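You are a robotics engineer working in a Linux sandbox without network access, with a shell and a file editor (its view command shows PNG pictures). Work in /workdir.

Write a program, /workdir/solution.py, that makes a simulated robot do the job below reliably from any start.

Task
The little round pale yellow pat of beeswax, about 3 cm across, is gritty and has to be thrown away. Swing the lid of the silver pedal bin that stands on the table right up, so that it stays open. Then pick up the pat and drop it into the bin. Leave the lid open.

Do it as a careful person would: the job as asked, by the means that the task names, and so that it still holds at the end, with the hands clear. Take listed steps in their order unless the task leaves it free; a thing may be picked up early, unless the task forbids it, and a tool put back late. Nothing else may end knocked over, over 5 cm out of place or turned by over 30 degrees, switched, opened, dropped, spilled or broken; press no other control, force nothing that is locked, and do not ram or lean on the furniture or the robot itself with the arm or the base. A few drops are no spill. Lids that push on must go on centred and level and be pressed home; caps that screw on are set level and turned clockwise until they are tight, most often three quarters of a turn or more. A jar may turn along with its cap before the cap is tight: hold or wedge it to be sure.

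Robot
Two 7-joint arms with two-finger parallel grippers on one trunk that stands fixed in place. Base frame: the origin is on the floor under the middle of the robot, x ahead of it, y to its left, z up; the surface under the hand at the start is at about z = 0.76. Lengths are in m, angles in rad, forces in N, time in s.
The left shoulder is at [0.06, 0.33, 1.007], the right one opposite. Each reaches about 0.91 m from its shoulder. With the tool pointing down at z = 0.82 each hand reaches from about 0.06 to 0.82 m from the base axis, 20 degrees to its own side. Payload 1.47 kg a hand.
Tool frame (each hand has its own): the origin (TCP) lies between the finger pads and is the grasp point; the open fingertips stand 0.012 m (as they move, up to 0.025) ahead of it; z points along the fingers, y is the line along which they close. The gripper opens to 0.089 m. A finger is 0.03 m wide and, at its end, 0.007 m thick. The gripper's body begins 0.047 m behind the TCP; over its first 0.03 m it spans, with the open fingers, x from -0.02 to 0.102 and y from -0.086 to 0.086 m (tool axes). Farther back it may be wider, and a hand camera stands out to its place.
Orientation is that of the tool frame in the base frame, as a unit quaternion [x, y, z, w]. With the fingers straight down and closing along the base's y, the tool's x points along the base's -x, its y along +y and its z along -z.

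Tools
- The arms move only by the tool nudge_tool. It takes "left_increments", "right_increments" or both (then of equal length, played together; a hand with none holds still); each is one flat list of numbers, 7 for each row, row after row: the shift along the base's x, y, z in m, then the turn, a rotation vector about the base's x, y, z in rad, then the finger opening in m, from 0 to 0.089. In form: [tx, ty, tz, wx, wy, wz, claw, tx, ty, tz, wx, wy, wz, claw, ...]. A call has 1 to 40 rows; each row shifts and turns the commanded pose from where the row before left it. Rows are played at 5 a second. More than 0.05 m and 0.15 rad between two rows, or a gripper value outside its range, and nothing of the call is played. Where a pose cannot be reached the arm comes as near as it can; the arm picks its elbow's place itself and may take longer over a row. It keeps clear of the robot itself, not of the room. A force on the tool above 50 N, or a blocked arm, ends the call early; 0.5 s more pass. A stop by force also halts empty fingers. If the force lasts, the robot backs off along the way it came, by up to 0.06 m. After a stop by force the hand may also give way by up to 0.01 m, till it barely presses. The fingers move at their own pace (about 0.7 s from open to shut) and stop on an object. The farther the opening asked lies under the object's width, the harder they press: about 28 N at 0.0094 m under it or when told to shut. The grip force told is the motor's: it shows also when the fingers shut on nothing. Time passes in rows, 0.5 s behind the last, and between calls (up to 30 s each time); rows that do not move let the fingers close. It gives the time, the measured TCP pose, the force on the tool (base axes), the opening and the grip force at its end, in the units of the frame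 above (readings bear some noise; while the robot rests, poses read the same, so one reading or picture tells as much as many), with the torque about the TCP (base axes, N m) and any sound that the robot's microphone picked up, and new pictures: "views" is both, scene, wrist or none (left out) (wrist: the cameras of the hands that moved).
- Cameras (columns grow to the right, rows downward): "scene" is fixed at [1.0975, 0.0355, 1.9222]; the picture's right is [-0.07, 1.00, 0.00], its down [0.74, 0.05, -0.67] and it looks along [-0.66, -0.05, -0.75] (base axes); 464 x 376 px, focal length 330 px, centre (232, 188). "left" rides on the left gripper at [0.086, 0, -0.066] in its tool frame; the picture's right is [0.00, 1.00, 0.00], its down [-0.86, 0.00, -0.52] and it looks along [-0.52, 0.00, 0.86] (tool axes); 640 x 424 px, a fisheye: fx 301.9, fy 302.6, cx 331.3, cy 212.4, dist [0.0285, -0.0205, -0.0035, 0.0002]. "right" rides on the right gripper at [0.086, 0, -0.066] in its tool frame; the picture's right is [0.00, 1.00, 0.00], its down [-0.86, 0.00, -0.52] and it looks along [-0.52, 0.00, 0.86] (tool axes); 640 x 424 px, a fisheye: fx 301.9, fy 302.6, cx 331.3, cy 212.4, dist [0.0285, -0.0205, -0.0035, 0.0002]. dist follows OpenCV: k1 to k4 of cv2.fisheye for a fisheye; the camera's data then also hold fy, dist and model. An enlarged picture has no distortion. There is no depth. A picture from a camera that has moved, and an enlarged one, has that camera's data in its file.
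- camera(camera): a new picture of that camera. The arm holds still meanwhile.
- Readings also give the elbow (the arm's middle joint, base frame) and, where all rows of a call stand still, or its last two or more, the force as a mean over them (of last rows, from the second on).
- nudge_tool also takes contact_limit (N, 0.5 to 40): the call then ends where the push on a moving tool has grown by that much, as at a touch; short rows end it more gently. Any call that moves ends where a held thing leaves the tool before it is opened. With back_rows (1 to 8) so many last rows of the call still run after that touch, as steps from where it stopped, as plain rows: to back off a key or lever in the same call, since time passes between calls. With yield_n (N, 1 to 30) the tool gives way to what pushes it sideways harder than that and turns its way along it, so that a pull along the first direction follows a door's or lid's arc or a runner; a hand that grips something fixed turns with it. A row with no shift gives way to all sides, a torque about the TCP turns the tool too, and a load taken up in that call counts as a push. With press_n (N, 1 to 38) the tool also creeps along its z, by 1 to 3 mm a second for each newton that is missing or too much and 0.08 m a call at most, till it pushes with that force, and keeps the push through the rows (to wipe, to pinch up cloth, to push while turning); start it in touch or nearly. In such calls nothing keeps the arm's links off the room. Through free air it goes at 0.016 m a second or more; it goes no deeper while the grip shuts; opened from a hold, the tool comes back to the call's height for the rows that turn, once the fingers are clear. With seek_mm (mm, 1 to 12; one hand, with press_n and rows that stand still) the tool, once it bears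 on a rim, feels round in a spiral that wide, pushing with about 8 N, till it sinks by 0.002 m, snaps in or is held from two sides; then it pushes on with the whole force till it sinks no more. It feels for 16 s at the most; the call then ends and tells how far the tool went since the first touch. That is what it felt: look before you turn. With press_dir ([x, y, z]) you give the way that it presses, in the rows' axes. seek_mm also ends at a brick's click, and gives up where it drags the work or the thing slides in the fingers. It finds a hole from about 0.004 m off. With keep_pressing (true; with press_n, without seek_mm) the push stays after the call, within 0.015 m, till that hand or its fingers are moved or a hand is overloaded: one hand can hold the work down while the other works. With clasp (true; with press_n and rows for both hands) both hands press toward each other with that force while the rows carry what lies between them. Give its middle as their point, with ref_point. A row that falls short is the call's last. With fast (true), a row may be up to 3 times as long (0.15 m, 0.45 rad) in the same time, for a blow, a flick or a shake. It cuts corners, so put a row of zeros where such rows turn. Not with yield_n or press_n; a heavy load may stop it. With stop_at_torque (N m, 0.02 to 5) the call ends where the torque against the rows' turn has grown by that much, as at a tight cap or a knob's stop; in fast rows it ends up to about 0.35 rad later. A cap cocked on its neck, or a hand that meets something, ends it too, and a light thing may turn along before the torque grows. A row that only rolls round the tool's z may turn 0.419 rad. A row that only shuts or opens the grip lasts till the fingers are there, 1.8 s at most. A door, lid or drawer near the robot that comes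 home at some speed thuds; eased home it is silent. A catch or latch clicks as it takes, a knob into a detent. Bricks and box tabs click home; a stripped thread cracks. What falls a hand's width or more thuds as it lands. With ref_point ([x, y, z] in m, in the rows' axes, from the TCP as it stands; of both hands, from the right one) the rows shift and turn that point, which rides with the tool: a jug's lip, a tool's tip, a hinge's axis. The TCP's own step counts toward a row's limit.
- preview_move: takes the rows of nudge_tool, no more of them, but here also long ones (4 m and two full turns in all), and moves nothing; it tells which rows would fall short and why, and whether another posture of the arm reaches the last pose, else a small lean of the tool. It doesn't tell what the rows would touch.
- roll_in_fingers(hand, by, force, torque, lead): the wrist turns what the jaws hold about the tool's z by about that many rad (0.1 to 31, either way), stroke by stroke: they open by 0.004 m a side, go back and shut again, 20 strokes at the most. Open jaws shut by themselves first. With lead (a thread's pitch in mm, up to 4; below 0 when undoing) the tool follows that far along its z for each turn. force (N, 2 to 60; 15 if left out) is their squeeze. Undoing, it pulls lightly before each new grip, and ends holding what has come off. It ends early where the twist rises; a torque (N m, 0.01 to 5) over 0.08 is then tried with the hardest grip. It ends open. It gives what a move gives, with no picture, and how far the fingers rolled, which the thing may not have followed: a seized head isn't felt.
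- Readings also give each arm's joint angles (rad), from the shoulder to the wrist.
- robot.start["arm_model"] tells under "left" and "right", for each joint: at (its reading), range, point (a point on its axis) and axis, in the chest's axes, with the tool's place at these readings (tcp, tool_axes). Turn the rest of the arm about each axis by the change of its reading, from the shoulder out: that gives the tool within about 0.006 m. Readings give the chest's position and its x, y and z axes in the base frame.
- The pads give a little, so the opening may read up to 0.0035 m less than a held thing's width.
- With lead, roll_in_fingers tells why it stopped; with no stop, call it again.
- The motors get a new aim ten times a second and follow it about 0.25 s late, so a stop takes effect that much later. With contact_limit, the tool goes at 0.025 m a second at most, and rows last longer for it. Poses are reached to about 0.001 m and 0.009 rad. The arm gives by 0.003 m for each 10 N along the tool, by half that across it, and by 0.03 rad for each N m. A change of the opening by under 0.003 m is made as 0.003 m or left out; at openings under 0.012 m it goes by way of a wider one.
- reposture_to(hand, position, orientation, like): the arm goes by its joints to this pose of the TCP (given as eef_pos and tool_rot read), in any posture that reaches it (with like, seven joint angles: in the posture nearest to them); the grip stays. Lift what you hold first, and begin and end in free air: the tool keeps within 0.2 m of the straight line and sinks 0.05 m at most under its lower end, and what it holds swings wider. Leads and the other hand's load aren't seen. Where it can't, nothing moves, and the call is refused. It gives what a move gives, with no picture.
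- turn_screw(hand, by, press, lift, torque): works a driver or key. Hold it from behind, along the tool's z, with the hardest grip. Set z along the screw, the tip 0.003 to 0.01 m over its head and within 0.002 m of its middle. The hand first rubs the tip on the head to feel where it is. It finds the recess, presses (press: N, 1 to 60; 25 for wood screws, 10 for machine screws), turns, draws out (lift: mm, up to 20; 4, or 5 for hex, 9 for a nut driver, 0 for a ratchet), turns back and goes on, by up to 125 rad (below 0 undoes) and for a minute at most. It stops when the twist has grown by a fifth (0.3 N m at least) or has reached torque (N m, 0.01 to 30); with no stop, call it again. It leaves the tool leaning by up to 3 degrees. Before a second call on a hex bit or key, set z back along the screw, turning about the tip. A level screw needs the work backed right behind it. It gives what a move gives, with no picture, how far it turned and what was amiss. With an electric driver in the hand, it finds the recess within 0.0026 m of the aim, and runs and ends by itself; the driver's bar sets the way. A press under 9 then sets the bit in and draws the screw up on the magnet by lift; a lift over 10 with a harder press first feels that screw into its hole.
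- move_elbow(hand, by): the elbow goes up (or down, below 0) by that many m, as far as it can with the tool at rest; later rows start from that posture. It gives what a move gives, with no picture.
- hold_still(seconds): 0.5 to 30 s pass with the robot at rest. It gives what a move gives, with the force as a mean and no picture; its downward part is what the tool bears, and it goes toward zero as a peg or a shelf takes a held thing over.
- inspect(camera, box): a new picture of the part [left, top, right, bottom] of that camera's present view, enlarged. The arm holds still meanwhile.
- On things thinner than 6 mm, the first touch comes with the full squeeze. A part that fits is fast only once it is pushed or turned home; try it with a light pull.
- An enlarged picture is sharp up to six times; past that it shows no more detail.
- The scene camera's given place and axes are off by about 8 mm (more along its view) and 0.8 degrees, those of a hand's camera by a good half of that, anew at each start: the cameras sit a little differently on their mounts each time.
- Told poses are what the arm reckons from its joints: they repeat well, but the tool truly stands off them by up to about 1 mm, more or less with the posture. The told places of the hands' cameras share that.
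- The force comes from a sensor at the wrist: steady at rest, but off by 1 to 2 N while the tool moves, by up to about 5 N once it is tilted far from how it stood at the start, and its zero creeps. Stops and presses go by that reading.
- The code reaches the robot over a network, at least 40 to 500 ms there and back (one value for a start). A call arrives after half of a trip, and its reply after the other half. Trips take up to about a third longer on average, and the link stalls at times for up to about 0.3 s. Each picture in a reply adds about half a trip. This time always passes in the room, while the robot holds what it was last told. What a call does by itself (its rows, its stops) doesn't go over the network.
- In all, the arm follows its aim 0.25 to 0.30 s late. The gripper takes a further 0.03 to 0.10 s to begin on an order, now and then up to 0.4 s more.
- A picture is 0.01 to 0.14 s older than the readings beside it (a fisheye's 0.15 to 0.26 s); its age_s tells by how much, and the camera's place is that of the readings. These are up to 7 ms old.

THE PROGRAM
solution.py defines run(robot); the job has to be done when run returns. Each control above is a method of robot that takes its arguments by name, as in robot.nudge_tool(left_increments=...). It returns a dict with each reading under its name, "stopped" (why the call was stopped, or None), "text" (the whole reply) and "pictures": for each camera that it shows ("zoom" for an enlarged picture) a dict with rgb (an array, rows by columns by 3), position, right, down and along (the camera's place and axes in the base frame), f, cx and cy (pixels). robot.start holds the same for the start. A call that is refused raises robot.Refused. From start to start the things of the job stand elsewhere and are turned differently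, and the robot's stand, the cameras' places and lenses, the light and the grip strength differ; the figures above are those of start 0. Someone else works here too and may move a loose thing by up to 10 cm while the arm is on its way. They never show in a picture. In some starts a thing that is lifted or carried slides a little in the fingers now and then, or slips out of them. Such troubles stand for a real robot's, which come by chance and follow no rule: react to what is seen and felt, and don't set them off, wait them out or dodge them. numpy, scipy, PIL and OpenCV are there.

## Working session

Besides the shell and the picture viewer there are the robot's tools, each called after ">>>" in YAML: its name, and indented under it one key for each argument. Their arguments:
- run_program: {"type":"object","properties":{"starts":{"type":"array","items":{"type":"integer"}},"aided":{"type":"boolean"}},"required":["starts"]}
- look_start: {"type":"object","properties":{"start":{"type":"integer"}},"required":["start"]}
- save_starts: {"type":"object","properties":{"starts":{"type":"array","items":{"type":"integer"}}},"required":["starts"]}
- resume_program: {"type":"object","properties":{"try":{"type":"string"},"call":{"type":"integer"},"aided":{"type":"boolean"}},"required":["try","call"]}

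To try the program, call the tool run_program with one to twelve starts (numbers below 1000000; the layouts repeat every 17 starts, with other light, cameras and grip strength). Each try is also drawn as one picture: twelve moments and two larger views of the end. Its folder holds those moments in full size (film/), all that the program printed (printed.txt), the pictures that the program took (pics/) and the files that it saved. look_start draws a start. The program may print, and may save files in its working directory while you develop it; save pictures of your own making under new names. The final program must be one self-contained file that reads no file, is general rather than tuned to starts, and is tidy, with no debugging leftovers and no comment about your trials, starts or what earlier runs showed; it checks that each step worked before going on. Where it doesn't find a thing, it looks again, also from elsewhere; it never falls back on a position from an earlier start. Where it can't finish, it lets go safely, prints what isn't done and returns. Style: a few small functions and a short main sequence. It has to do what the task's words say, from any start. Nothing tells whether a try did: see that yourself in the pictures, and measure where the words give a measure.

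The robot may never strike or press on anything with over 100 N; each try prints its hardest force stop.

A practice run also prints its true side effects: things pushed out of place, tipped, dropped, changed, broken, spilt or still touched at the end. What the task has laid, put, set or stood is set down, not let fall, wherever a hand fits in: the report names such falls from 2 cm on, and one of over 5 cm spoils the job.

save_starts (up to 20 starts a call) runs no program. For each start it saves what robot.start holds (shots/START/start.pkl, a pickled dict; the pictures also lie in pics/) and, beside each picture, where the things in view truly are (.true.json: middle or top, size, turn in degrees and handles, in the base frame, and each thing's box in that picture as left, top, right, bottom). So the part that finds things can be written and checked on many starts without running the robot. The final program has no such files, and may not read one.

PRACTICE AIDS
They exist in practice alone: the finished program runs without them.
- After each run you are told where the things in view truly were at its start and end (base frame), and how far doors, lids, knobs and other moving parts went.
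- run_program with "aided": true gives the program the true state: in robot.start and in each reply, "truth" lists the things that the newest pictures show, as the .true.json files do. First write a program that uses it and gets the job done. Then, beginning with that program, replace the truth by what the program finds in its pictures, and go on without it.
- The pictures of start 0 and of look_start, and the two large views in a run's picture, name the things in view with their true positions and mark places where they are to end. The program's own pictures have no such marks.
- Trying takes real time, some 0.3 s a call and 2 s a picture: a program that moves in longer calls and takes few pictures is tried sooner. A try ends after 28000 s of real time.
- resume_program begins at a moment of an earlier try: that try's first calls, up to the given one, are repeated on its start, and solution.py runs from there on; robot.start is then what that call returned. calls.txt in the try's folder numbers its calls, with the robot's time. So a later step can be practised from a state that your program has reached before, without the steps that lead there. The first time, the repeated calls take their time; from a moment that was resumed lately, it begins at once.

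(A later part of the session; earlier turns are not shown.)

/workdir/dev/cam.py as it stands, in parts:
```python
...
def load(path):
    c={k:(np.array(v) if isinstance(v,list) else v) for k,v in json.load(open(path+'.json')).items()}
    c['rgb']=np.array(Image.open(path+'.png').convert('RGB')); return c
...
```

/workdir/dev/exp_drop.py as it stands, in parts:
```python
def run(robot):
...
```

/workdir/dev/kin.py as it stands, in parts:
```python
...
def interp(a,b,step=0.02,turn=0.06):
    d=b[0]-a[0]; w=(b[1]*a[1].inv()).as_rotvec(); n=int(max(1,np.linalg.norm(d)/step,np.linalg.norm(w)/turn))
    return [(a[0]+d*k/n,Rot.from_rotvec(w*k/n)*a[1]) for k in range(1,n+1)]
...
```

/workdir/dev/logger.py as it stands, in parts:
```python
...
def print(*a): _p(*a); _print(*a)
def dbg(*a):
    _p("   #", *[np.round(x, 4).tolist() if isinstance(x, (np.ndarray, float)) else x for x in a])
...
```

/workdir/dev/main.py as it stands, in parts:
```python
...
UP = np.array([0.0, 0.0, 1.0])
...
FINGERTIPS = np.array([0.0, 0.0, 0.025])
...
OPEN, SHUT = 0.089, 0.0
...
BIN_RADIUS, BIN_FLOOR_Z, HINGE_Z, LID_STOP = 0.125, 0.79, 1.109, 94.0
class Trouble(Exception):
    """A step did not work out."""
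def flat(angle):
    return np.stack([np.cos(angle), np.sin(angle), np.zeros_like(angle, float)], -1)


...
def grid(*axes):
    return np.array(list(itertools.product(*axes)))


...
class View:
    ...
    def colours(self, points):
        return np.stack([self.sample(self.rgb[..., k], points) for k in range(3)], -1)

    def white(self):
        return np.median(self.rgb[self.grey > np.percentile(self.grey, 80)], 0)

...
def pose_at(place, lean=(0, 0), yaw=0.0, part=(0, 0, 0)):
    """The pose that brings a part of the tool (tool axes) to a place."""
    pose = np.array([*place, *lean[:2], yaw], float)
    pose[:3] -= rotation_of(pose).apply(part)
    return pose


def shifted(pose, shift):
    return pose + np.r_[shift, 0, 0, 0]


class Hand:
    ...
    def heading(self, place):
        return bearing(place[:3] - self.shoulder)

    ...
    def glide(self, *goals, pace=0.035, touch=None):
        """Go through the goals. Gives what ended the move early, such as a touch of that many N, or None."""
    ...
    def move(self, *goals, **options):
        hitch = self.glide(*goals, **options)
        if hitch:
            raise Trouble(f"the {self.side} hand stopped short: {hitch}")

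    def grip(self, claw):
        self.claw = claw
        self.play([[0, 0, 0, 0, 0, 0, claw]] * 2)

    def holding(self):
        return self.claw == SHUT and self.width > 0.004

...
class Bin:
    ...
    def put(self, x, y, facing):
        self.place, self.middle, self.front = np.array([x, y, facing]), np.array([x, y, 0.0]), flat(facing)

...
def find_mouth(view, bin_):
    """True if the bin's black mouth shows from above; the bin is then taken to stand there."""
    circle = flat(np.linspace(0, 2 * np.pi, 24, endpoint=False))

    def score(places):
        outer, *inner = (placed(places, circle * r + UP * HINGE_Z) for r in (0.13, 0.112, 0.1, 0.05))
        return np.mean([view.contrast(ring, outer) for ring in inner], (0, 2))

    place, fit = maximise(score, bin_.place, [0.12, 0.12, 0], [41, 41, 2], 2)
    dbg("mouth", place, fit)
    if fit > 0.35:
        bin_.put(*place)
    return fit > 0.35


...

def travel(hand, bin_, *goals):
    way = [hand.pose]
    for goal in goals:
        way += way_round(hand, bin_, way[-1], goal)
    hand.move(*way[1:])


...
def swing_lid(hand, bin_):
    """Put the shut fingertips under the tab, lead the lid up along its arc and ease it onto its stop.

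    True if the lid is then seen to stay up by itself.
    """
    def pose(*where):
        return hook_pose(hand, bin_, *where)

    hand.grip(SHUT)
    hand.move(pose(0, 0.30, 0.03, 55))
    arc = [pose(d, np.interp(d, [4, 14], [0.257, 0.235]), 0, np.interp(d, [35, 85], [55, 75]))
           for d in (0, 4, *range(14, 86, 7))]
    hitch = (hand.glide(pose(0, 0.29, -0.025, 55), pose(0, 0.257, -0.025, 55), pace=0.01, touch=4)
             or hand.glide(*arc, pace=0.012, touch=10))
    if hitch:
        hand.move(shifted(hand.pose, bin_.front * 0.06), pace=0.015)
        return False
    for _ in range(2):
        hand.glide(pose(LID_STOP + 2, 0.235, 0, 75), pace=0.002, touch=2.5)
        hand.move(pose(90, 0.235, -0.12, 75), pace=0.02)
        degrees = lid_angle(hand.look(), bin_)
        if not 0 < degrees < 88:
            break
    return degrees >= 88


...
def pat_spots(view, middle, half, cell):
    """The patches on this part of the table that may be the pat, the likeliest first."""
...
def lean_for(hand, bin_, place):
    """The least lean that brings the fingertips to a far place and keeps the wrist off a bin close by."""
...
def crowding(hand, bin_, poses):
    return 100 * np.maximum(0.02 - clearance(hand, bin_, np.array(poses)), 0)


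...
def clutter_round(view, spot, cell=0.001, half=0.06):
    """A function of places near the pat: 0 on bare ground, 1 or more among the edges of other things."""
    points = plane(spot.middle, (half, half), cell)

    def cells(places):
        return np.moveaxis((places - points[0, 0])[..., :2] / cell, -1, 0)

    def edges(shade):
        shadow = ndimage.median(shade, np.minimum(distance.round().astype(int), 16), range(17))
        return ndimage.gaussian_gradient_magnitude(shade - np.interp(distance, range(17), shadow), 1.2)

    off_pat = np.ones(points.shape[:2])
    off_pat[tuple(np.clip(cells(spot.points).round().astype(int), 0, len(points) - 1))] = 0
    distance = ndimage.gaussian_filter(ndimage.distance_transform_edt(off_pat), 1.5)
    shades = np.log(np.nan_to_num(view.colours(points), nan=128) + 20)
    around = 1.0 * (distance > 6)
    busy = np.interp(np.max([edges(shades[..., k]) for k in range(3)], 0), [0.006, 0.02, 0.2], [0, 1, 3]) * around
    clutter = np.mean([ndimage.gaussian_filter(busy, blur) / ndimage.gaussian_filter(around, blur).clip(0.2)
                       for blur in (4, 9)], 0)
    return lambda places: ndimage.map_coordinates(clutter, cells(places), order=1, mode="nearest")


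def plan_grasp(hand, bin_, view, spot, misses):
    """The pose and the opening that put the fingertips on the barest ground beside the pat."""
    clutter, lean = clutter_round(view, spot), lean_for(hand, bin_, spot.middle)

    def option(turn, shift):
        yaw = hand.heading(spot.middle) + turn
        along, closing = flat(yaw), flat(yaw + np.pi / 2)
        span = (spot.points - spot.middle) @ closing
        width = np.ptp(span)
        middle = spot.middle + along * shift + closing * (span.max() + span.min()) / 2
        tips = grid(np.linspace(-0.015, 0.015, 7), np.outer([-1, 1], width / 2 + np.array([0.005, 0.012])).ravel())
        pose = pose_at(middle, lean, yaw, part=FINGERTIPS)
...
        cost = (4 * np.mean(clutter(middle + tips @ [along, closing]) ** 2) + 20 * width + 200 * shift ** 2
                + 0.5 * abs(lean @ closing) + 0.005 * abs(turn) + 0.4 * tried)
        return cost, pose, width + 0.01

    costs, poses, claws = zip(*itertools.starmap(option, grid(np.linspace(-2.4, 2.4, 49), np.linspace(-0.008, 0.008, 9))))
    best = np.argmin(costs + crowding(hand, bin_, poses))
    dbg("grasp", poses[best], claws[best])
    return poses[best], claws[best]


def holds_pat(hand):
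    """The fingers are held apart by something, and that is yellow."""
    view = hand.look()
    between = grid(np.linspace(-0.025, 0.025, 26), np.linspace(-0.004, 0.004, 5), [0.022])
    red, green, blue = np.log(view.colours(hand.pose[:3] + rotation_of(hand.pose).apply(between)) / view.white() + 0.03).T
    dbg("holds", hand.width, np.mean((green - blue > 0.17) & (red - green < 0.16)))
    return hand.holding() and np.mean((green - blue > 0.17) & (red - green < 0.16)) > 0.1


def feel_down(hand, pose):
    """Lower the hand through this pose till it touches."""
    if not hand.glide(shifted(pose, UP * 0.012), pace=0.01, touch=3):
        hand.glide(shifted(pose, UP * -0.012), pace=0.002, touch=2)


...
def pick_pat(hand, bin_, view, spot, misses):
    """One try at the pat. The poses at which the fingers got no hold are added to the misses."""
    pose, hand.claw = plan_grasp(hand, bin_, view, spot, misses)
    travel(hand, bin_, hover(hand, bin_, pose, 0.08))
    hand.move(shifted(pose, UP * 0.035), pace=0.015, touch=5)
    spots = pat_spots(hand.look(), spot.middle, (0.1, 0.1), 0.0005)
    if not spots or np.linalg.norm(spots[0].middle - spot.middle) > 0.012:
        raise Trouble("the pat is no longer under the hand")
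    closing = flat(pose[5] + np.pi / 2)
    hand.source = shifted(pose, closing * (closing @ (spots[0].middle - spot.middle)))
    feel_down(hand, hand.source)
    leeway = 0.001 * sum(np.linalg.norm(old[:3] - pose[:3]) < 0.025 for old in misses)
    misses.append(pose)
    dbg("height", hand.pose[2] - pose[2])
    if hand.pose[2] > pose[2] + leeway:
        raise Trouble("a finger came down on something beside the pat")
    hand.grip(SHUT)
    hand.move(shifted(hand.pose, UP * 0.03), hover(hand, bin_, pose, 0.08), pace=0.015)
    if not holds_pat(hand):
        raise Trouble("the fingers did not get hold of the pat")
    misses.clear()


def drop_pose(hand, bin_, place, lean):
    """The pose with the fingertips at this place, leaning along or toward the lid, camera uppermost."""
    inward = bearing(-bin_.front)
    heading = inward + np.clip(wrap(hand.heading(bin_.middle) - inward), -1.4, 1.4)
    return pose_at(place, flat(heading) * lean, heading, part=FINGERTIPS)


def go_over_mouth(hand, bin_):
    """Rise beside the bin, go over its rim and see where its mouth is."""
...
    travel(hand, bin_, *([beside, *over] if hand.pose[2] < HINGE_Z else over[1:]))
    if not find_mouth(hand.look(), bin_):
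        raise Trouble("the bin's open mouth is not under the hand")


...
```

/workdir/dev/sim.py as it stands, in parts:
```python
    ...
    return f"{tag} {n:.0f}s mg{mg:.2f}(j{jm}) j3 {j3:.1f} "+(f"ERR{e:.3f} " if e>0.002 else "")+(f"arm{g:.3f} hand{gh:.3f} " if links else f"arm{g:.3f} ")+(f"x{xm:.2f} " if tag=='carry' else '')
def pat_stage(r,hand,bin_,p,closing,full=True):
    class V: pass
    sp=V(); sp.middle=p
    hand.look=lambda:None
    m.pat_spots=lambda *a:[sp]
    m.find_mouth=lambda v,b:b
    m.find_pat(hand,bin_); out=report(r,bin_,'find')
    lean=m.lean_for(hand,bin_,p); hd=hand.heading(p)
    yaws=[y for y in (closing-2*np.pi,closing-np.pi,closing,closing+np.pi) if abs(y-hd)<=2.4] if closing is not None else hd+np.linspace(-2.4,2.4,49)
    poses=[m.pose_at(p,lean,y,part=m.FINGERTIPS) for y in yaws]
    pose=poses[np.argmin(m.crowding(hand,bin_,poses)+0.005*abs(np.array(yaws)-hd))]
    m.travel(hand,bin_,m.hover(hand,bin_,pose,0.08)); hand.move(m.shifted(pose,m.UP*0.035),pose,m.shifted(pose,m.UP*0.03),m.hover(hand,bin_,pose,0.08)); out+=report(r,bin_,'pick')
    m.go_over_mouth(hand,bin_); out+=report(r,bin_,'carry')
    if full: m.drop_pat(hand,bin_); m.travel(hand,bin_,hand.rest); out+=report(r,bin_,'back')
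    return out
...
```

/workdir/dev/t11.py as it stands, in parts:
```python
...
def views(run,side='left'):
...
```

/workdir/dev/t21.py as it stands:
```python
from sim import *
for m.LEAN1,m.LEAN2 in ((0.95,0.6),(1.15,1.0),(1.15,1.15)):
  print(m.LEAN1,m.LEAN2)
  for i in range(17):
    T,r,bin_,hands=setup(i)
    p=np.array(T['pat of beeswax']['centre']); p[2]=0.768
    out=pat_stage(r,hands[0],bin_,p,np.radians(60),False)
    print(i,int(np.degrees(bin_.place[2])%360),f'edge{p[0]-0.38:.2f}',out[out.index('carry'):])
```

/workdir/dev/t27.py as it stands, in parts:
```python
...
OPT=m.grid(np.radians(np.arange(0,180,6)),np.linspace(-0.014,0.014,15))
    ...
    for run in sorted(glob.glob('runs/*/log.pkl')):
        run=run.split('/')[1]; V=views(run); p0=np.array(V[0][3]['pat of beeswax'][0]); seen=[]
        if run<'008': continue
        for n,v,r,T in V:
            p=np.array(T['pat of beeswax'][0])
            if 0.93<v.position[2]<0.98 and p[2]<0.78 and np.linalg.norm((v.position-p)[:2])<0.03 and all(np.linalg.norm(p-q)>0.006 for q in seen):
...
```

```bash
cd /workdir && export MALLOC_MMAP_THRESHOLD_=1000000000 MALLOC_TRIM_THRESHOLD_=1000000000 OMP_NUM_THREADS=1 && python - <<'EOF'
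s=open('dev/t27.py').read()
s=s.replace("run=run.split('/')[1]; V=views(run); p0=np.array(V[0][3]['pat of beeswax'][0]); seen=[]\n        if run<'008': continue\n","run=run.split('/')[1]\n        if run<'008' or run=='009_start12': continue\n        V=views(run); p0=np.array(V[0][3]['pat of beeswax'][0]); seen=[]\n")
open('dev/t27.py','w').write(s)
EOF
time python dev/t27.py
cat > dev/t28.py <<'EOF'
from t27 import *
D=[d for d in pickle.load(open('dev/grasps.pkl','rb')) if d['r'].min()<=4]
names=['corner','wall','open','corner turned','in dish','outside']
def evid(d,kind):
    if kind not in d:
        L=d['lines']
        if kind=='med1': e=np.abs(np.median(ndimage.gaussian_filter1d(L,1,axis=1,order=1),2)).max(-1)
        if kind=='med2': e=np.abs(np.median(ndimage.gaussian_filter1d(L,1.2,axis=1,order=2),2)).max(-1)*3
        if kind=='mean2': e=np.abs(np.mean(np.tanh(ndimage.gaussian_filter1d(L,1.2,axis=1,order=2)/0.01),2)).max(-1)*0.1
        d[kind]=e
    return d[kind]
def ev(kind,pw,kc,kw,ws,ww,soft,keep,tw):
    res={n:[] for n in names}
    for d in D:
        key=('hit',soft)
        if key not in d: d[key]=np.clip((d['reach'][:,::2,None]-DI[::2])/soft+1,0,1).reshape(len(OPT),-1).astype(np.float32); d['c2']=(d['clut']**2).mean(1)
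        hit=d[key]; sus=cv2.dilate(evid(d,kind),np.ones((2,2)))[::2,::2].ravel()**pw if kind else np.ones(hit.shape[1])
        base=kc*d['c2']+ww*d['w']+ws*OPT[:,1]**2; n=9; first=None
        for t in range(8):
            i=(base+kw*hit@sus/sus.sum()).argmin(); first=i if first is None else first
            if d['r'][i]<=3+min(t,2)*0.7: n=t+1; break
            sus=sus*(hit[i]+keep); base=base+tw*np.exp(-(np.sin(OPT[:,0]-OPT[i,0])/0.4)**2-np.sum((d['mid']-d['mid'][i])**2,1)/0.008**2)
        res[d['name']].append((n,abs(OPT[i,1])*1000,d['w'][i]*1000,d['r'][i]))
    sc=sum(np.mean([x[0] for x in res[n]])*k for n,k in zip(names,(3,2,1,.5,.5,.5)))
    return sc,' | '.join(f"{np.mean([x[0] for x in v]):.2f} f{np.mean([x[0]==9 for x in v]):.2f} s{np.mean([x[1] for x in v]):.0f} w{np.mean([x[2] for x in v]):.0f}" for v in res.values())
if __name__=='__main__':
    print(names,[sum(d['name']==n for d in D) for n in names])
    R=[]
    for a in itertools.product([None,'med1','med2','mean2'],[2,4],[1,4],[1,3],[500,1500],[20],[0.004,0.012],[0.1],[0.4,1.5]):
        if a[0] is None and a[1]==4: continue
        R.append((*ev(*a),a))
    R.sort(key=lambda r:r[0])
    for k in [None,'med1','med2','mean2']:
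        for r in [r for r in R if r[2][0]==k][:4]: print(round(r[0],2),r[1],r[2])
EOF
time python dev/t28.py
```

```text
corner turned 24 1.0
wall 10 1.0
in dish 48 0.75
outside 48 1.0
corner 26 1.0
open 47 1.0
['corner', 'wall', 'open', 'corner turned', 'in dish', 'outside'] [26, 10, 47, 24, 36, 48]
9.96 1.31 f0.00 s11 w20 | 1.50 f0.00 s14 w22 | 1.00 f0.00 s12 w16 | 1.21 f0.00 s11 w25 | 1.78 f0.03 s7 w26 | 1.08 f0.00 s13 w23 (None, 2, 4, 3, 500, 20, 0.012, 0.1, 0.4)
10.35 1.42 f0.00 s11 w20 | 1.50 f0.00 s14 w23 | 1.00 f0.00 s9 w17 | 1.17 f0.00 s11 w25 | 1.89 f0.03 s7 w26 | 1.10 f0.00 s12 w23 (None, 2, 4, 1, 500, 20, 0.012, 0.1, 0.4)
10.44 1.42 f0.00 s11 w20 | 1.50 f0.00 s14 w23 | 1.00 f0.00 s8 w17 | 1.38 f0.00 s11 w25 | 1.89 f0.03 s7 w26 | 1.08 f0.00 s12 w23 (None, 2, 4, 1, 500, 20, 0.004, 0.1, 0.4)
10.47 1.50 f0.00 s11 w20 | 1.40 f0.00 s14 w22 | 1.00 f0.00 s8 w16 | 1.42 f0.00 s11 w25 | 1.83 f0.06 s7 w25 | 1.08 f0.00 s12 w23 (None, 2, 4, 3, 500, 20, 0.004, 0.1, 0.4)
7.99 1.08 f0.00 s11 w20 | 1.00 f0.00 s14 w22 | 1.00 f0.00 s14 w19 | 1.00 f0.00 s11 w25 | 1.50 f0.03 s7 w25 | 1.02 f0.00 s14 w24 ('med1', 2, 4, 3, 500, 20, 0.012, 0.1, 0.4)
8.0 1.08 f0.00 s8 w21 | 1.00 f0.00 s13 w23 | 1.00 f0.00 s13 w22 | 1.04 f0.00 s9 w25 | 1.47 f0.03 s6 w25 | 1.02 f0.00 s12 w25 ('med1', 4, 4, 3, 1500, 20, 0.012, 0.1, 1.5)
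8.03 1.08 f0.00 s10 w21 | 1.00 f0.00 s14 w23 | 1.00 f0.00 s13 w20 | 1.00 f0.00 s10 w25 | 1.58 f0.06 s6 w25 | 1.02 f0.00 s12 w24 ('med1', 4, 4, 1, 500, 20, 0.012, 0.1, 0.4)
8.03 1.08 f0.00 s10 w20 | 1.00 f0.00 s13 w22 | 1.00 f0.00 s14 w21 | 1.00 f0.00 s11 w25 | 1.58 f0.03 s7 w25 | 1.02 f0.00 s13 w25 ('med1', 4, 4, 3, 500, 20, 0.012, 0.1, 0.4)
7.61 1.00 f0.00 s11 w20 | 1.00 f0.00 s14 w23 | 1.00 f0.00 s14 w18 | 1.00 f0.00 s12 w25 | 1.19 f0.00 s7 w25 | 1.02 f0.00 s14 w24 ('med2', 2, 4, 3, 500, 20, 0.012, 0.1, 0.4)
7.64 1.00 f0.00 s10 w20 | 1.00 f0.00 s13 w23 | 1.00 f0.00 s13 w20 | 1.00 f0.00 s11 w25 | 1.25 f0.00 s7 w25 | 1.02 f0.00 s13 w24 ('med2', 4, 4, 3, 500, 20, 0.012, 0.1, 0.4)
7.68 1.00 f0.00 s11 w20 | 1.00 f0.00 s14 w23 | 1.00 f0.00 s12 w18 | 1.00 f0.00 s11 w25 | 1.33 f0.00 s7 w25 | 1.02 f0.00 s13 w24 ('med2', 2, 4, 1, 500, 20, 0.012, 0.1, 0.4)
7.69 1.00 f0.00 s11 w20 | 1.00 f0.00 s14 w23 | 1.00 f0.00 s12 w18 | 1.00 f0.00 s11 w25 | 1.36 f0.03 s6 w25 | 1.02 f0.00 s13 w24 ('med2', 2, 4, 1, 500, 20, 0.012, 0.1, 1.5)
7.69 1.00 f0.00 s11 w20 | 1.00 f0.00 s13 w23 | 1.00 f0.00 s14 w19 | 1.00 f0.00 s12 w25 | 1.36 f0.03 s8 w25 | 1.02 f0.00 s13 w25 ('mean2', 4, 4, 3, 500, 20, 0.012, 0.1, 1.5)
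7.72 1.00 f0.00 s11 w20 | 1.00 f0.00 s13 w23 | 1.00 f0.00 s14 w19 | 1.00 f0.00 s12 w25 | 1.42 f0.03 s7 w25 | 1.02 f0.00 s13 w25 ('mean2', 4, 4, 3, 500, 20, 0.012, 0.1, 0.4)
7.82 1.00 f0.00 s11 w20 | 1.00 f0.00 s14 w23 | 1.00 f0.00 s14 w17 | 1.12 f0.00 s12 w25 | 1.50 f0.03 s7 w25 | 1.02 f0.00 s14 w24 ('mean2', 2, 4, 3, 500, 20, 0.012, 0.1, 0.4)
7.93 1.00 f0.00 s11 w20 | 1.00 f0.00 s14 w23 | 1.00 f0.00 s14 w17 | 1.25 f0.00 s11 w25 | 1.58 f0.03 s7 w25 | 1.02 f0.00 s14 w24 ('mean2', 2, 4, 3, 500, 20, 0.012, 0.1, 1.5)
real	0m41.977s
user	0m32.290s
sys	0m9.603s

real	0m20.399s
user	0m19.777s
sys	0m0.616s
```

```bash
cd /workdir && export MALLOC_MMAP_THRESHOLD_=1000000000 MALLOC_TRIM_THRESHOLD_=1000000000 OMP_NUM_THREADS=1 && cat > dev/t29.py <<'EOF'
from t28 import *
for n in names: print(n,np.percentile([evid(d,'med2').max()/3 for d in D if d['name']==n],[0,25,50,75,100]).round(3))
def ev2(lo,hi,kc,kw,ws,ww,soft,tw,lim):
    res={n:[] for n in names}
    for d in D:
        key=('risk',lo,hi,soft)
        if key not in d:
            e=np.interp(evid(d,'med2')/3,[lo,hi],[0,1]); d[key]=(np.maximum((d['reach'][:,:,None]-DI)/soft+1,0)*e).max((1,2)); d['c2']=(d['clut']**2).mean(1)
        base=kc*d['c2']+ww*d['w']+ws*OPT[:,1]**2+kw*d[key]; n=9
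        for t in range(8):
            i=(base+9*(abs(OPT[:,1])>lim+1e-5)*(t==0)).argmin()
            if d['r'][i]<=3+min(t,2)*0.7: n=t+1; break
            base=base+tw*np.exp(-(np.sin(OPT[:,0]-OPT[i,0])/0.4)**2-np.sum((d['mid']-d['mid'][i])**2,1)/0.008**2)
        res[d['name']].append((n,abs(OPT[i,1])*1000,d['w'][i]*1000,d['r'][i]))
    sc=sum(np.mean([x[0] for x in res[n]])*k for n,k in zip(names,(3,2,1,.5,.5,.5)))+np.mean([x[1] for x in res['open']])/10+np.mean([x[3] for x in res['corner']])/3
    return sc,' | '.join(f"{np.mean([x[0] for x in v]):.2f} f{np.mean([x[0]==9 for x in v]):.2f} s{np.mean([x[1] for x in v]):.0f} w{np.mean([x[2] for x in v]):.0f}" for v in res.values())+' r%.1f'%np.mean([x[3] for x in res['corner']])
if __name__=='__main__':
    R=[]
    for a in itertools.product([0.005,0.012],[0.03,0.06],[0,1,4],[1,3],[1000,3000],[20],[0.012,0.02],[0.5,2],[0.008,0.014]):
        R.append((*ev2(*a),a))
    R.sort(key=lambda r:r[0])
    for k in [0,1,4]:
      for l in [0.008,0.014]:
        for r in [r for r in R if r[2][2]==k and r[2][-1]==l][:3]: print(round(r[0],2),r[1],r[2])
EOF
time python dev/t29.py
```

```text
corner [0.027 0.06  0.068 0.078 0.104]
wall [0.015 0.051 0.061 0.075 0.113]
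open [0.004 0.007 0.008 0.015 0.069]
corner turned [0.035 0.066 0.076 0.087 0.114]
in dish [0.036 0.058 0.075 0.099 0.203]
outside [0.003 0.03  0.053 0.068 0.101]
9.57 1.08 f0.00 s2 w24 | 1.50 f0.00 s9 w21 | 1.00 f0.00 s1 w17 | 1.29 f0.00 s4 w24 | 1.56 f0.03 s6 w25 | 1.25 f0.02 s6 w24 r0.5 (0.012, 0.06, 0, 3, 3000, 20, 0.02, 2, 0.008)
9.86 1.08 f0.00 s7 w22 | 1.70 f0.00 s10 w21 | 1.00 f0.00 s2 w17 | 1.25 f0.00 s6 w24 | 1.42 f0.00 s7 w25 | 1.29 f0.02 s6 w24 r0.2 (0.012, 0.06, 0, 3, 1000, 20, 0.02, 0.5, 0.008)
9.96 1.08 f0.00 s7 w22 | 1.60 f0.00 s9 w22 | 1.00 f0.00 s2 w16 | 1.42 f0.00 s5 w24 | 1.56 f0.03 s5 w25 | 1.40 f0.04 s6 w24 r0.6 (0.005, 0.06, 0, 1, 1000, 20, 0.02, 0.5, 0.008)
8.73 1.00 f0.00 s4 w24 | 1.20 f0.00 s12 w21 | 1.00 f0.00 s1 w17 | 1.29 f0.00 s4 w24 | 1.72 f0.06 s7 w25 | 1.25 f0.02 s9 w24 r0.3 (0.012, 0.06, 0, 3, 3000, 20, 0.02, 2, 0.014)
9.14 1.00 f0.00 s13 w21 | 1.40 f0.00 s13 w22 | 1.00 f0.00 s3 w17 | 1.04 f0.00 s11 w24 | 1.83 f0.06 s10 w25 | 1.27 f0.02 s11 w25 r0.0 (0.012, 0.06, 0, 3, 1000, 20, 0.02, 2, 0.014)
9.17 1.00 f0.00 s8 w22 | 1.40 f0.00 s13 w21 | 1.00 f0.00 s1 w16 | 1.33 f0.00 s6 w24 | 1.81 f0.06 s7 w25 | 1.23 f0.02 s9 w24 r0.2 (0.012, 0.06, 0, 1, 1000, 20, 0.02, 0.5, 0.014)
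9.35 1.08 f0.00 s8 w22 | 1.50 f0.00 s9 w23 | 1.00 f0.00 s2 w17 | 1.42 f0.00 s8 w25 | 1.19 f0.00 s6 w25 | 1.06 f0.00 s7 w24 r0.4 (0.012, 0.06, 1, 1, 1000, 20, 0.02, 0.5, 0.008)
9.55 1.08 f0.00 s8 w22 | 1.60 f0.00 s10 w21 | 1.00 f0.00 s2 w17 | 1.29 f0.00 s8 w24 | 1.22 f0.00 s7 w25 | 1.12 f0.00 s7 w24 r0.2 (0.012, 0.06, 1, 3, 1000, 20, 0.02, 0.5, 0.008)
9.64 1.12 f0.00 s4 w23 | 1.50 f0.00 s10 w21 | 1.00 f0.00 s1 w17 | 1.25 f0.00 s5 w24 | 1.56 f0.06 s6 w25 | 1.19 f0.02 s6 w25 r0.5 (0.012, 0.06, 1, 3, 3000, 20, 0.02, 2, 0.008)
8.53 1.00 f0.00 s10 w21 | 1.20 f0.00 s12 w23 | 1.00 f0.00 s2 w16 | 1.42 f0.00 s9 w24 | 1.31 f0.03 s7 w25 | 1.04 f0.00 s10 w24 r0.1 (0.012, 0.06, 1, 1, 1000, 20, 0.02, 0.5, 0.014)
8.57 1.04 f0.00 s12 w20 | 1.10 f0.00 s13 w21 | 1.00 f0.00 s3 w17 | 1.17 f0.00 s11 w25 | 1.25 f0.03 s8 w25 | 1.17 f0.00 s9 w24 r0.5 (0.012, 0.06, 1, 3, 1000, 20, 0.012, 2, 0.014)
8.58 1.00 f0.00 s14 w20 | 1.10 f0.00 s13 w21 | 1.00 f0.00 s4 w18 | 1.00 f0.00 s14 w25 | 1.61 f0.06 s8 w25 | 1.33 f0.02 s11 w25 r0.1 (0.012, 0.03, 1, 3, 1000, 20, 0.02, 2, 0.014)
8.92 1.08 f0.00 s8 w22 | 1.30 f0.00 s9 w23 | 1.00 f0.00 s2 w19 | 1.33 f0.00 s8 w25 | 1.22 f0.00 s6 w25 | 1.02 f0.00 s7 w24 r0.3 (0.012, 0.06, 4, 3, 3000, 20, 0.02, 0.5, 0.008)
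9.06 1.08 f0.00 s8 w22 | 1.30 f0.00 s9 w23 | 1.00 f0.00 s2 w19 | 1.46 f0.00 s8 w25 | 1.36 f0.03 s6 w25 | 1.02 f0.00 s7 w24 r0.4 (0.012, 0.06, 4, 3, 3000, 20, 0.02, 2, 0.008)
9.1 1.08 f0.00 s8 w22 | 1.30 f0.00 s10 w23 | 1.00 f0.00 s4 w19 | 1.29 f0.00 s10 w25 | 1.19 f0.00 s7 w25 | 1.02 f0.00 s7 w24 r0.3 (0.012, 0.06, 4, 3, 1000, 20, 0.02, 0.5, 0.008)
7.98 1.00 f0.00 s9 w21 | 1.00 f0.00 s13 w21 | 1.00 f0.00 s2 w19 | 1.12 f0.00 s9 w25 | 1.25 f0.03 s7 w25 | 1.00 f0.00 s10 w24 r0.2 (0.012, 0.06, 4, 3, 3000, 20, 0.02, 2, 0.014)
8.0 1.00 f0.00 s9 w21 | 1.00 f0.00 s13 w21 | 1.00 f0.00 s2 w19 | 1.12 f0.00 s9 w25 | 1.28 f0.03 s7 w25 | 1.00 f0.00 s10 w24 r0.2 (0.012, 0.06, 4, 3, 3000, 20, 0.02, 0.5, 0.014)
8.16 1.00 f0.00 s10 w21 | 1.00 f0.00 s13 w23 | 1.00 f0.00 s5 w19 | 1.00 f0.00 s11 w25 | 1.25 f0.00 s7 w25 | 1.00 f0.00 s11 w24 r0.2 (0.012, 0.06, 4, 1, 1000, 20, 0.02, 0.5, 0.014)
real	0m19.303s
user	0m17.538s
sys	0m1.730s
```

```bash
cd /workdir && grep -n -A22 "did not get hold" runs/012_start5/log.txt | cut -c1-250; grep -n -B8 "did not get hold" runs/012_start5/log.txt | cut -c1-200;  cat > dev/t30.py <<'EOF'
from t29 import *
for a in [(0.012,0.06,4,3,3000,20,0.02,1,0.014),(0.012,0.06,4,3,4500,20,0.02,1,0.014),(0.012,0.06,4,3,4500,40,0.02,1,0.014),(0.012,0.06,3,3,4000,60,0.02,1,0.014),(0.012,0.06,2,3,3000,60,0.02,1,0.014),(0.012,0.06,2,2,2500,40,0.02,1,0.014),(0.012,0.06,2,3,4000,100,0.02,1,0.014)]:
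    print(a,*ev2(*a)); lo,hi,kc,kw,ws,ww,soft,tw,lim=a
    I=[(kc*d['c2']+ww*d['w']+ws*OPT[:,1]**2+kw*d[('risk',lo,hi,soft)]).argmin() for d in D if d['name']=='corner']
    print('   ',' '.join(f"{np.degrees(OPT[i,0]):.0f}/{OPT[i,1]*1000:.0f}" for i in I))
EOF
python dev/t30.py | tail -14
```

```text
189:again the fingers did not get hold of the pat ([0.656, 0.401, 0.765], 75.0, 180)
190-   # way [[0.63, 0.35, 0.94], [0.58, 0.3, 1.0], [0.54, 0.25, 1.06]] 0.142
191-151 281.8 l 21 [0.6509, 0.376, 0.8982] [0.5, 0.1, 0.1] 0.0 [-0.12, 0.42, 0.04, 1.71, 0.0, 0.94, 1.38] ['stopped in row 3 (left hand): the held thing left the tool; the commanded pose is now the measured one']
192-   TRUE pat of beeswax ([0.657, 0.401, 0.765], 75.0, 174)
193-again e commanded pose is now the measured one ([0.657, 0.401, 0.765], 75.0, 174)
194-   # way [[0.61, 0.33, 0.95], [0.58, 0.29, 1.01], [0.54, 0.25, 1.06]] 0.142
195-152 286.3 l 18 [0.5419, 0.2521, 1.0602] [0.7, 0.5, 0.4] 0.0 [-0.01, -0.35, 0.16, 2.34, 0.1, 0.6, -0.08] 
196-153 288.2 l 2 [0.5421, 0.2521, 1.0602] [0.5, 0.4, 0.3] 0.0888 [-0.01, -0.35, 0.16, 2.34, 0.1, 0.6, -0.08] 
197-   # spots [([0.619, -0.1949], [0.2, 0.09, -0.55, -0.04, 0.44], 3.5), ([0.7797, 0.1253], [0.48, 0.12, -0.41, 0.57, 0.74], 5.2)]
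198-   # way [[0.69, 0.11, 1.0], [0.84, -0.04, 0.95], [0.73, -0.22, 0.89]] -0.006
199-again there is no free way past the bin ([0.657, 0.401, 0.765], 75.0, 174)
200-   # way [[0.54, 0.25, 1.06], [0.54, 0.25, 1.06], [0.54, 0.25, 1.06]] 0.141
201-156 292.4 l 3 [0.5436, 0.2517, 1.0604] [0.7, 0.8, 0.6] 0.0888 [-0.01, -0.34, 0.16, 2.33, 0.1, 0.6, -0.07] 
202-157 293.8 l 2 [0.5436, 0.2518, 1.0604] [0.6, 0.5, 0.5] 0.0888 [-0.01, -0.34, 0.16, 2.33, 0.1, 0.6, -0.07] 
203-   # spots [([0.6171, -0.193], [0.21, 0.09, -0.54, 0.1, 0.73], 3.6)]
204-   # way [[0.58, 0.24, 1.06], [0.62, 0.23, 1.06], [0.66, 0.21, 1.06]] 0.133
205-160 298.4 l 9 [0.6636, 0.2123, 1.06] [0.5, 0.7, 0.5] 0.0888 [0.07, 0.08, 0.13, 1.9, -0.02, 0.62, -0.89] 
206-161 299.7 l 2 [0.6635, 0.2126, 1.0598] [0.5, 0.6, 0.7] 0.0888 [0.07, 0.08, 0.13, 1.9, -0.02, 0.61, -0.88] 
207-   # spots [([0.7975, 0.1204], [0.9, 0.15, -0.15, 1.32, 0.31], 9.9)]
208-   # way [[0.58, 0.23, 1.06], [0.5, 0.25, 1.06], [0.41, 0.27, 1.06]] 0.133
209-164 304.6 l 9 [0.4131, 0.2717, 1.0595] [0.6, 0.7, 0.6] 0.0888 [-0.03, -0.87, 0.16, 2.67, 0.22, 0.79, -0.16] 
210-165 305.9 l 2 [0.4132, 0.2718, 1.0597] [1.0, 0.8, 0.6] 0.0888 [-0.03, -0.86, 0.16, 2.66, 0.21, 0.79, -0.17] 
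211-   # spots [([0.7361, 0.623], [0.2, 0.05, -0.35, -1.41, 0.26], 4.1), ([0.2601, 0.6161], [0.19, 0.11, -0.02, 0.06, 0.63], 4.2)]
181-145 273.0 l 3 [0.6652, 0.3939, 0.8052] [0.6, 0.2, 0.0] 0.0314 [-0.1, 0.65, -0.0, 1.61, -0.0, 0.88, 1.62] 
182-146 275.1 l 13 [0.6663, 0.3947, 0.7974] [1.1, 0.1, 0.5] 0.0318 [-0.1, 0.66, -0.0, 1.61, 0.0, 0.87, 1.62] ["stopped in row 6 (left hand): the force on the tool changed by as much as was asked; the 
183-   # height 0.0044
184-147 276.6 l 2 [0.6652, 0.3948, 0.7983] [0.3, -0.9, 0.9] 0.0056 [-0.1, 0.66, -0.0, 1.62, 0.0, 0.86, 1.62] 
185-   TRUE pat of beeswax ([0.657, 0.401, 0.765], 75.0, 180)
186-148 278.7 l 6 [0.6674, 0.395, 0.8724] [0.7, 0.4, -2.4] 0.0033 [-0.1, 0.57, -0.01, 1.53, 0.01, 1.05, 1.6] 
187-   TRUE pat of beeswax ([0.656, 0.401, 0.765], 75.0, 180)
188-   # holds 0.0033 0.0154
189:again the fingers did not get hold of the pat ([0.656, 0.401, 0.765], 75.0, 180)
(0.012, 0.06, 4, 3, 3000, 20, 0.02, 1, 0.014) 7.967402285607055 1.00 f0.00 s9 w21 | 1.00 f0.00 s13 w21 | 1.00 f0.00 s2 w19 | 1.12 f0.00 s9 w25 | 1.22 f0.00 s7 w25 | 1.00 f0.00 s10 w24 r0.2
    60/10 54/12 54/10 48/10 78/6 60/10 66/8 60/8 60/10 72/8 66/10 60/12 78/6 66/10 60/10 66/8 84/4 60/10 48/14 72/8 54/12 60/12 66/8 72/8 66/6 72/8
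(0.012, 0.06, 4, 3, 4500, 20, 0.02, 1, 0.014) 8.308813562535384 1.04 f0.00 s6 w22 | 1.00 f0.00 s12 w23 | 1.00 f0.00 s2 w19 | 1.38 f0.00 s7 w25 | 1.33 f0.00 s6 w25 | 1.02 f0.00 s10 w24 r0.5
    66/8 60/8 60/6 48/10 78/6 66/6 72/6 66/6 66/6 78/6 66/10 72/6 84/4 72/6 60/10 78/4 84/4 78/4 54/10 84/4 60/8 72/6 72/6 90/2 72/4 78/6
(0.012, 0.06, 4, 3, 4500, 40, 0.02, 1, 0.014) 8.463066133367702 1.04 f0.00 s7 w22 | 1.10 f0.00 s12 w23 | 1.00 f0.00 s2 w17 | 1.29 f0.00 s7 w25 | 1.33 f0.00 s6 w25 | 1.02 f0.00 s10 w24 r0.5
    66/8 60/8 60/6 48/10 78/6 60/10 66/6 66/6 66/6 78/6 66/10 66/8 84/4 72/6 60/10 72/6 84/4 72/6 54/10 78/6 60/8 66/8 66/8 90/2 66/4 78/6
(0.012, 0.06, 3, 3, 4000, 60, 0.02, 1, 0.014) 8.372196601588408 1.00 f0.00 s8 w22 | 1.10 f0.00 s13 w21 | 1.00 f0.00 s1 w17 | 1.42 f0.00 s7 w25 | 1.28 f0.03 s6 w25 | 1.04 f0.00 s10 w24 r0.5
    66/8 60/8 60/6 48/10 78/6 60/10 66/8 60/8 60/8 72/8 66/10 60/12 84/4 66/10 60/10 66/8 84/4 66/8 48/12 78/6 54/12 66/8 66/8 72/8 60/6 72/8
(0.012, 0.06, 2, 3, 3000, 60, 0.02, 1, 0.014) 8.29413441142503 1.00 f0.00 s10 w21 | 1.10 f0.00 s13 w21 | 1.00 f0.00 s2 w17 | 1.38 f0.00 s8 w24 | 1.31 f0.03 s7 w25 | 1.10 f0.00 s10 w24 r0.1
    60/10 54/12 54/10 48/10 78/6 60/10 66/8 60/10 60/10 72/10 66/10 60/12 84/4 60/12 60/10 60/10 84/4 60/10 48/14 78/6 54/12 60/12 60/12 66/10 60/6 66/10
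(0.012, 0.06, 2, 2, 2500, 40, 0.02, 1, 0.014) 8.551779838872491 1.00 f0.00 s9 w21 | 1.20 f0.00 s12 w23 | 1.00 f0.00 s2 w17 | 1.42 f0.00 s8 w25 | 1.31 f0.03 s6 w25 | 1.04 f0.00 s10 w24 r0.3
    66/8 60/8 54/10 48/10 78/6 60/10 66/8 60/8 60/10 72/8 66/10 60/12 78/6 66/10 60/10 66/8 78/6 60/10 48/12 78/6 54/12 66/8 66/8 72/8 60/6 72/8
(0.012, 0.06, 2, 3, 4000, 100, 0.02, 1, 0.014) 8.67713699340765 1.00 f0.00 s9 w21 | 1.20 f0.00 s13 w21 | 1.00 f0.00 s1 w16 | 1.46 f0.00 s6 w23 | 1.28 f0.03 s6 w25 | 1.19 f0.00 s10 w24 r0.6
    60/10 60/8 54/8 48/10 66/10 60/10 66/8 60/8 60/8 72/8 66/10 60/12 78/6 66/10 60/10 66/6 72/8 60/8 48/12 72/8 54/12 60/10 66/8 66/10 60/4 66/10
```

```bash
cd /workdir && export MALLOC_MMAP_THRESHOLD_=1000000000 MALLOC_TRIM_THRESHOLD_=1000000000 OMP_NUM_THREADS=1 && cp dev/main.py dev/main_v2.py && python - <<'EOF'
s=open('dev/main.py').read()
def rep(a,b,n=1):
    global s
    assert s.count(a)==n,(a,s.count(a)); s=s.replace(a,b)
rep('''    def white(self):''','''    def shades(self, points):
        return np.log(np.nan_to_num(self.colours(points), nan=128) + 20)

    def white(self):''')
rep('''    shades = np.log(np.nan_to_num(view.colours(points), nan=128) + 20)
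    around = 1.0 * (distance > 6)
''','''    shades, around = view.shades(points), 1.0 * (distance > 6)
''')
a=s.index('def plan_grasp'); b=s.index('def holds_pat')
s=s[:a]+'''def walls_round(view, spot):
    """A function of places near the pat: 0 well short of all long straight edges, 1 on one, more beyond it."""
    outward, distances = flat(np.radians(np.arange(0, 360, 5))), np.arange(0.004, 0.04, 0.001)
    lines = grid(distances, np.linspace(-0.036, 0.036, 37)) @ np.stack([outward, np.cross(UP, outward)], 1)
    shades = view.shades(spot.middle + lines).reshape(len(outward), len(distances), -1, 3)
    sharpness = np.abs(np.median(ndimage.gaussian_filter1d(shades, 1.2, axis=1, order=2), 2)).max(2)
    strength = np.interp(sharpness, [0.012, 0.06], [0, 1])
    return lambda places: np.max(strength * (1 + ((outward @ (places - spot.middle).T).max(1)[:, None] - distances) / 0.02))


def plan_grasp(hand, bin_, view, spot, misses):
    """The pose and the opening that put the fingertips on the barest ground beside the pat."""
    clutter, walls, lean = clutter_round(view, spot), walls_round(view, spot), lean_for(hand, bin_, spot.middle)

    def option(turn, shift):
        yaw = hand.heading(spot.middle) + turn
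        along, closing = flat(yaw), flat(yaw + np.pi / 2)
        span = (spot.points - spot.middle) @ closing
        width = np.ptp(span)
        middle = spot.middle + along * shift + closing * (span.max() + span.min()) / 2
        sides = np.outer([-1, 1], width / 2 + np.array([0.005, 0.012])).ravel()
        tips = middle + grid(np.linspace(-0.015, 0.015, 7), sides) @ [along, closing]
        pose = pose_at(middle, lean, yaw, part=FINGERTIPS)
        tried = sum(np.exp(-(np.sin(yaw - old[5]) / 0.4) ** 2 - np.sum((pose - old)[:2] ** 2) / 0.008 ** 2) for old in misses)
        obstacles = 4 * np.mean(clutter(tips) ** 2) + 3 * walls(tips) + tried
        poor_hold = 40 * width + 3000 * shift ** 2 + 8 * shift + abs(lean @ closing)
        return obstacles + poor_hold + 0.005 * abs(turn), pose, width + 0.01

    costs, poses, claws = zip(*itertools.starmap(option, grid(np.linspace(-2.6, 2.6, 53), np.linspace(-0.014, 0.014, 15))))
    best = np.argmin(costs + crowding(hand, bin_, poses))
    dbg("grasp", poses[best], claws[best])
    return poses[best], claws[best]


'''+s[b:]
rep("self.width > 0.004","self.width > 0.002")
rep('''    closing = flat(pose[5] + np.pi / 2)
    hand.source = shifted(pose, closing * (closing @ (spots[0].middle - spot.middle)))
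    feel_down(hand, hand.source)
    leeway = 0.001 * sum(np.linalg.norm(old[:3] - pose[:3]) < 0.025 for old in misses)
''','''    closing = flat(pose[5] + np.pi / 2)
    hand.source = shifted(pose, closing * (closing @ (spots[0].middle - spot.middle)))
    feel_down(hand, hand.source)
    leeway = min(0.0005 * len(misses), 0.002)
''')
rep('''    hand.grip(SHUT)
    hand.move(shifted(hand.pose, UP * 0.03), hover''','''    hand.grip(SHUT)
    if not 0.007 < hand.width < 0.03:
        hand.grip(claw)
        raise Trouble("the fingers did not shut on the pat")
    hand.move(shifted(hand.pose, UP * 0.03), hover''')
rep('''    pose, hand.claw = plan_grasp(hand, bin_, view, spot, misses)
''','''    pose, claw = plan_grasp(hand, bin_, view, spot, misses)
    hand.claw = claw
''')
rep('''    """Rise beside the bin, go over its rim and see where its mouth is."""
    beside = drop_pose(hand, bin_, bin_.middle + flat(1.35 * hand.sign) * 0.29 + UP * 1.15, 1.15)
    over = [drop_pose(hand, bin_, bin_.middle + bin_.front * 0.02 + UP * 1.16, lean) for lean in (1.0, 0.6)]
    travel(hand, bin_, *([beside, *over] if hand.pose[2] < HINGE_Z else over[1:]))
''','''    """Keep low over the table till beside the bin, rise there, go over its rim and see where its mouth is."""
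    beside, over = flat(1.35 * hand.sign) * 0.29, bin_.front * 0.02 + UP * 1.16
    way = [drop_pose(hand, bin_, bin_.middle + place, lean)
           for place, lean in ((beside + UP * 0.87, 0.6), (beside + UP * 1.15, 1.15), (over, 1.0), (over, 0.6))]
    travel(hand, bin_, *(way if hand.pose[2] < HINGE_Z else way[-1:]), pace=0.025)
''')
rep('''def travel(hand, bin_, *goals):''','''def travel(hand, bin_, *goals, **options):''')
rep('''    hand.move(*way[1:])''','''    hand.move(*way[1:], **options)''')
rep('''    if fit > 0.35:
        bin_.put(*place)''','''    if fit > 0.35 and np.linalg.norm(place - bin_.place) > 0.025:
        bin_.put(*place)''')
rep('''the bin is then taken to stand there."""''','''if it has moved, the bin is taken to stand there."""''')
rep("np.interp(d, [4, 14], [0.257, 0.235])","np.interp(d, [4, 35], [0.26, 0.243])")
rep("pose(0, 0.257, -0.025, 55)","pose(0, 0.26, -0.025, 55)")
rep("pose(LID_STOP + 2, 0.235, 0, 75)","pose(LID_STOP + 2, 0.243, 0, 75)")
rep('''    if hitch:
        hand.move(shifted(hand.pose, bin_.front * 0.06), pace=0.015)''','''    if hitch:
        hand.glide(*[below for below in arc[::-1] if below[2] < hand.pose[2]], pace=0.012, touch=10)
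        hand.move(shifted(hand.pose, bin_.front * 0.06), pace=0.015)''')
open('dev/main.py','w').write(s)
EOF
sed -i 's/for m.LEAN1,m.LEAN2 in .*/for _ in [0]:/; /print(m.LEAN1/d' dev/t21.py; sed -i 's/np.radians(60),False)/np.radians(60),False,-1)/; s/out\[out.index(.carry.):\]/out[out.index("pick"):]/' dev/t21.py
sed -i 's/def pat_stage(r,hand,bin_,p,closing,full=True):/def pat_stage(r,hand,bin_,p,closing,full=True,flip=1):/; s/if abs(y-hd)<=2.4\] if closing/if abs(y-hd)<=2.6] if closing/; s/+0.005\*abs(np.array(yaws)-hd))\]/+0.005*abs(np.array(yaws)-hd)+(flip<0)*0.1*np.sign(yaws))]/' dev/sim.py
(cd dev; python t21.py)
cat > dev/t31.py <<'EOF'
from t11 import *
import glob
R=[];F=[]
for run in sorted(glob.glob('runs/01*/log.pkl')):
    run=run.split('/')[1]
    for n,v,r,T in views(run):
        p=np.array(T['pat of beeswax'][0]); b=np.array(T['bin'][0])
        if p[2]>0.78 or r['left_grip_force']>5: continue
        z=v.position[2]; S=[]; m.dbg=lambda k,l:S.extend(l)
        if 1.1<z<1.2 and r['left_eef_pos'][2]<1.08: k='survey'; m.pat_spots(v,b*[1,1,0]+[0.1,0.3,0],(0.36,0.42),0.0012)
        elif 0.93<z<0.98: k='close'; m.pat_spots(v,p,(0.16,0.16),0.0006)
        elif z<0.92: k='near'; m.pat_spots(v,p,(0.1,0.1),0.0005)
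        else: continue
        ok=[s for s in S if np.linalg.norm(s[0]-p[:2])<0.02]
        R.append((k,T['pat of beeswax'][2] in range(30,150),ok[0][2] if ok else 99,run,n,ok[0][1] if ok else p))
        F+=[(s[2],k,run,n,s[0],s[1]) for s in S if s not in ok]
for k in('survey','close','near'):
    for e in(False,True):
        X=sorted([x for x in R if x[:2]==(k,e)],key=lambda x:-x[2]); print(k,e,len(X),np.percentile([x[2] for x in X],[50,90]))
        for x in X[:3]: print('    ',x[2:])
for f in sorted(F)[:6]: print(f)
EOF
python dev/t31.py
```

```text
0 116 edge0.34 pick 5s mg1.01(j2) j3 0.7 arm0.159 hand0.126 carry 10s mg0.10(j3) j3 3.0 arm0.162 hand0.037 x0.50 
1 196 edge0.39 pick 5s mg0.71(j4) j3 0.7 arm0.106 hand0.102 carry 10s mg-0.06(j3) j3 3.1 arm0.114 hand0.037 x0.48 
2 259 edge0.29 pick 6s mg1.03(j4) j3 0.7 arm0.077 hand0.076 carry 13s mg0.27(j4) j3 1.1 arm0.060 hand0.025 x0.33 
3 118 edge0.34 pick 5s mg0.94(j2) j3 0.7 arm0.112 hand0.085 carry 10s mg0.09(j3) j3 3.0 arm0.137 hand0.037 x0.49 
4 188 edge0.34 pick 5s mg0.95(j2) j3 0.7 arm0.111 hand0.105 carry 10s mg0.57(j3) j3 2.5 arm0.113 hand0.037 x0.51 
5 103 edge0.34 pick 6s mg1.10(j2) j3 0.7 arm0.252 hand0.233 carry 10s mg-0.23(j3) j3 3.3 arm0.160 hand0.037 x0.49 
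6 162 edge0.39 pick 5s mg0.71(j4) j3 0.7 arm0.195 hand0.162 carry 10s mg0.47(j3) j3 2.6 arm0.161 hand0.037 x0.52 
7 114 edge0.34 pick 6s mg1.09(j2) j3 0.7 arm0.294 hand0.277 carry 10s mg-0.20(j3) j3 3.3 arm0.162 hand0.037 x0.46 
8 137 edge0.34 pick 6s mg1.05(j2) j3 0.7 arm0.192 hand0.166 carry 10s mg-0.10(j3) j3 3.2 arm0.162 hand0.037 x0.48 
9 258 edge0.34 pick 6s mg1.05(j2) j3 0.7 arm0.093 hand0.092 carry 13s mg0.37(j4) j3 1.4 arm0.062 hand0.025 x0.38 
10 235 edge0.34 pick 6s mg1.09(j2) j3 0.7 arm0.212 hand0.210 carry 11s mg0.58(j4) j3 1.3 arm0.128 hand0.027 x0.43 
11 252 edge0.39 pick 5s mg0.71(j4) j3 0.7 arm0.065 hand0.065 carry 12s mg0.47(j4) j3 1.4 arm0.056 hand0.024 x0.40 
12 221 edge0.34 pick 6s mg1.04(j2) j3 0.8 arm0.152 hand0.148 carry 10s mg-0.83(j3) j3 3.9 arm0.135 hand0.028 x0.43 
13 149 edge0.34 pick 6s mg1.05(j2) j3 0.7 arm0.204 hand0.173 carry 10s mg-0.03(j3) j3 3.1 arm0.162 hand0.037 x0.49 
14 254 edge0.34 pick 6s mg1.05(j2) j3 0.7 arm0.110 hand0.109 carry 13s mg0.34(j4) j3 1.7 arm0.069 hand0.026 x0.37 
15 178 edge0.39 pick 6s mg0.76(j4) j3 0.6 arm0.182 hand0.163 carry 10s mg-0.09(j3) j3 3.1 arm0.159 hand0.037 x0.53 
16 160 edge0.39 pick 5s mg0.71(j4) j3 0.7 arm0.126 hand0.111 carry 10s mg-0.04(j3) j3 3.1 arm0.145 hand0.037 x0.50 
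survey False 86 [ 0.9 99. ]
     (99, '011_start6', 47, array([ 0.406, -0.049,  0.004]))
     (99, '011_start6', 51, array([ 0.406, -0.049,  0.004]))
     (99, '011_start6', 55, array([ 0.406, -0.049,  0.004]))
survey True 36 [2.55 3.8 ]
     (99, '012_start13', 163, array([0.479, 0.436, 0.77 ]))
     (99, '012_start4', 49, array([0.575, 0.389, 0.77 ]))
     (99, '012_start4', 257, array([0.522, 0.366, 0.773]))
close False 75 [0.7 1.1]
     (1.3, '012_start9', 238, [0.38, 0.06, -0.27, -0.11, 0.29])
     (1.2, '011_start8', 24, [0.36, 0.05, 0.13, -0.08, 0.3])
     (1.2, '011_start9', 24, [0.39, 0.06, -0.06, -0.06, 0.27])
close True 31 [2.8 3.1]
     (99, '012_start13', 170, array([0.479, 0.436, 0.77 ]))
     (3.2, '012_start13', 177, [0.27, 0.02, 0.09, -0.87, 1.14])
     (3.1, '012_start4', 80, [0.28, 0.02, -0.05, -0.88, 1.11])
near False 75 [1.  1.8]
     (2.6, '012_start14', 262, [0.22, -0.0, 0.12, -0.07, 0.36])
     (2.3, '012_start14', 36, [0.2, 0.02, 0.11, -0.47, 0.48])
     (2.2, '012_start14', 200, [0.21, 0.02, 0.1, -0.59, 0.35])
near True 30 [2.6 3. ]
     (3.1, '012_start13', 146, [0.29, 0.03, 0.11, -0.65, 1.36])
     (3.0, '012_start13', 203, [0.29, 0.03, -0.02, -0.63, 1.39])
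     (3.0, '012_start4', 128, [0.33, 0.03, -0.08, -0.64, 1.39])
(3.0, 'survey', '012_start5', 29, [0.6175, -0.1982], [0.21, 0.08, -0.55, 0.01, 0.44])
(3.1, 'survey', '012_start5', 123, [0.6188, -0.1971], [0.22, 0.08, -0.54, 0.03, 0.51])
(3.1, 'survey', '012_start5', 137, [0.6183, -0.1964], [0.21, 0.08, -0.54, 0.07, 0.64])
(3.3, 'survey', '012_start13', 167, [0.741, 0.5545], [0.22, 0.04, -0.22, -1.19, 0.35])
(3.3, 'survey', '012_start5', 5, [0.6184, -0.1977], [0.22, 0.09, -0.55, 0.07, 0.54])
(3.3, 'survey', '012_start5', 107, [0.6182, -0.1967], [0.2, 0.08, -0.53, 0.04, 0.62])
```

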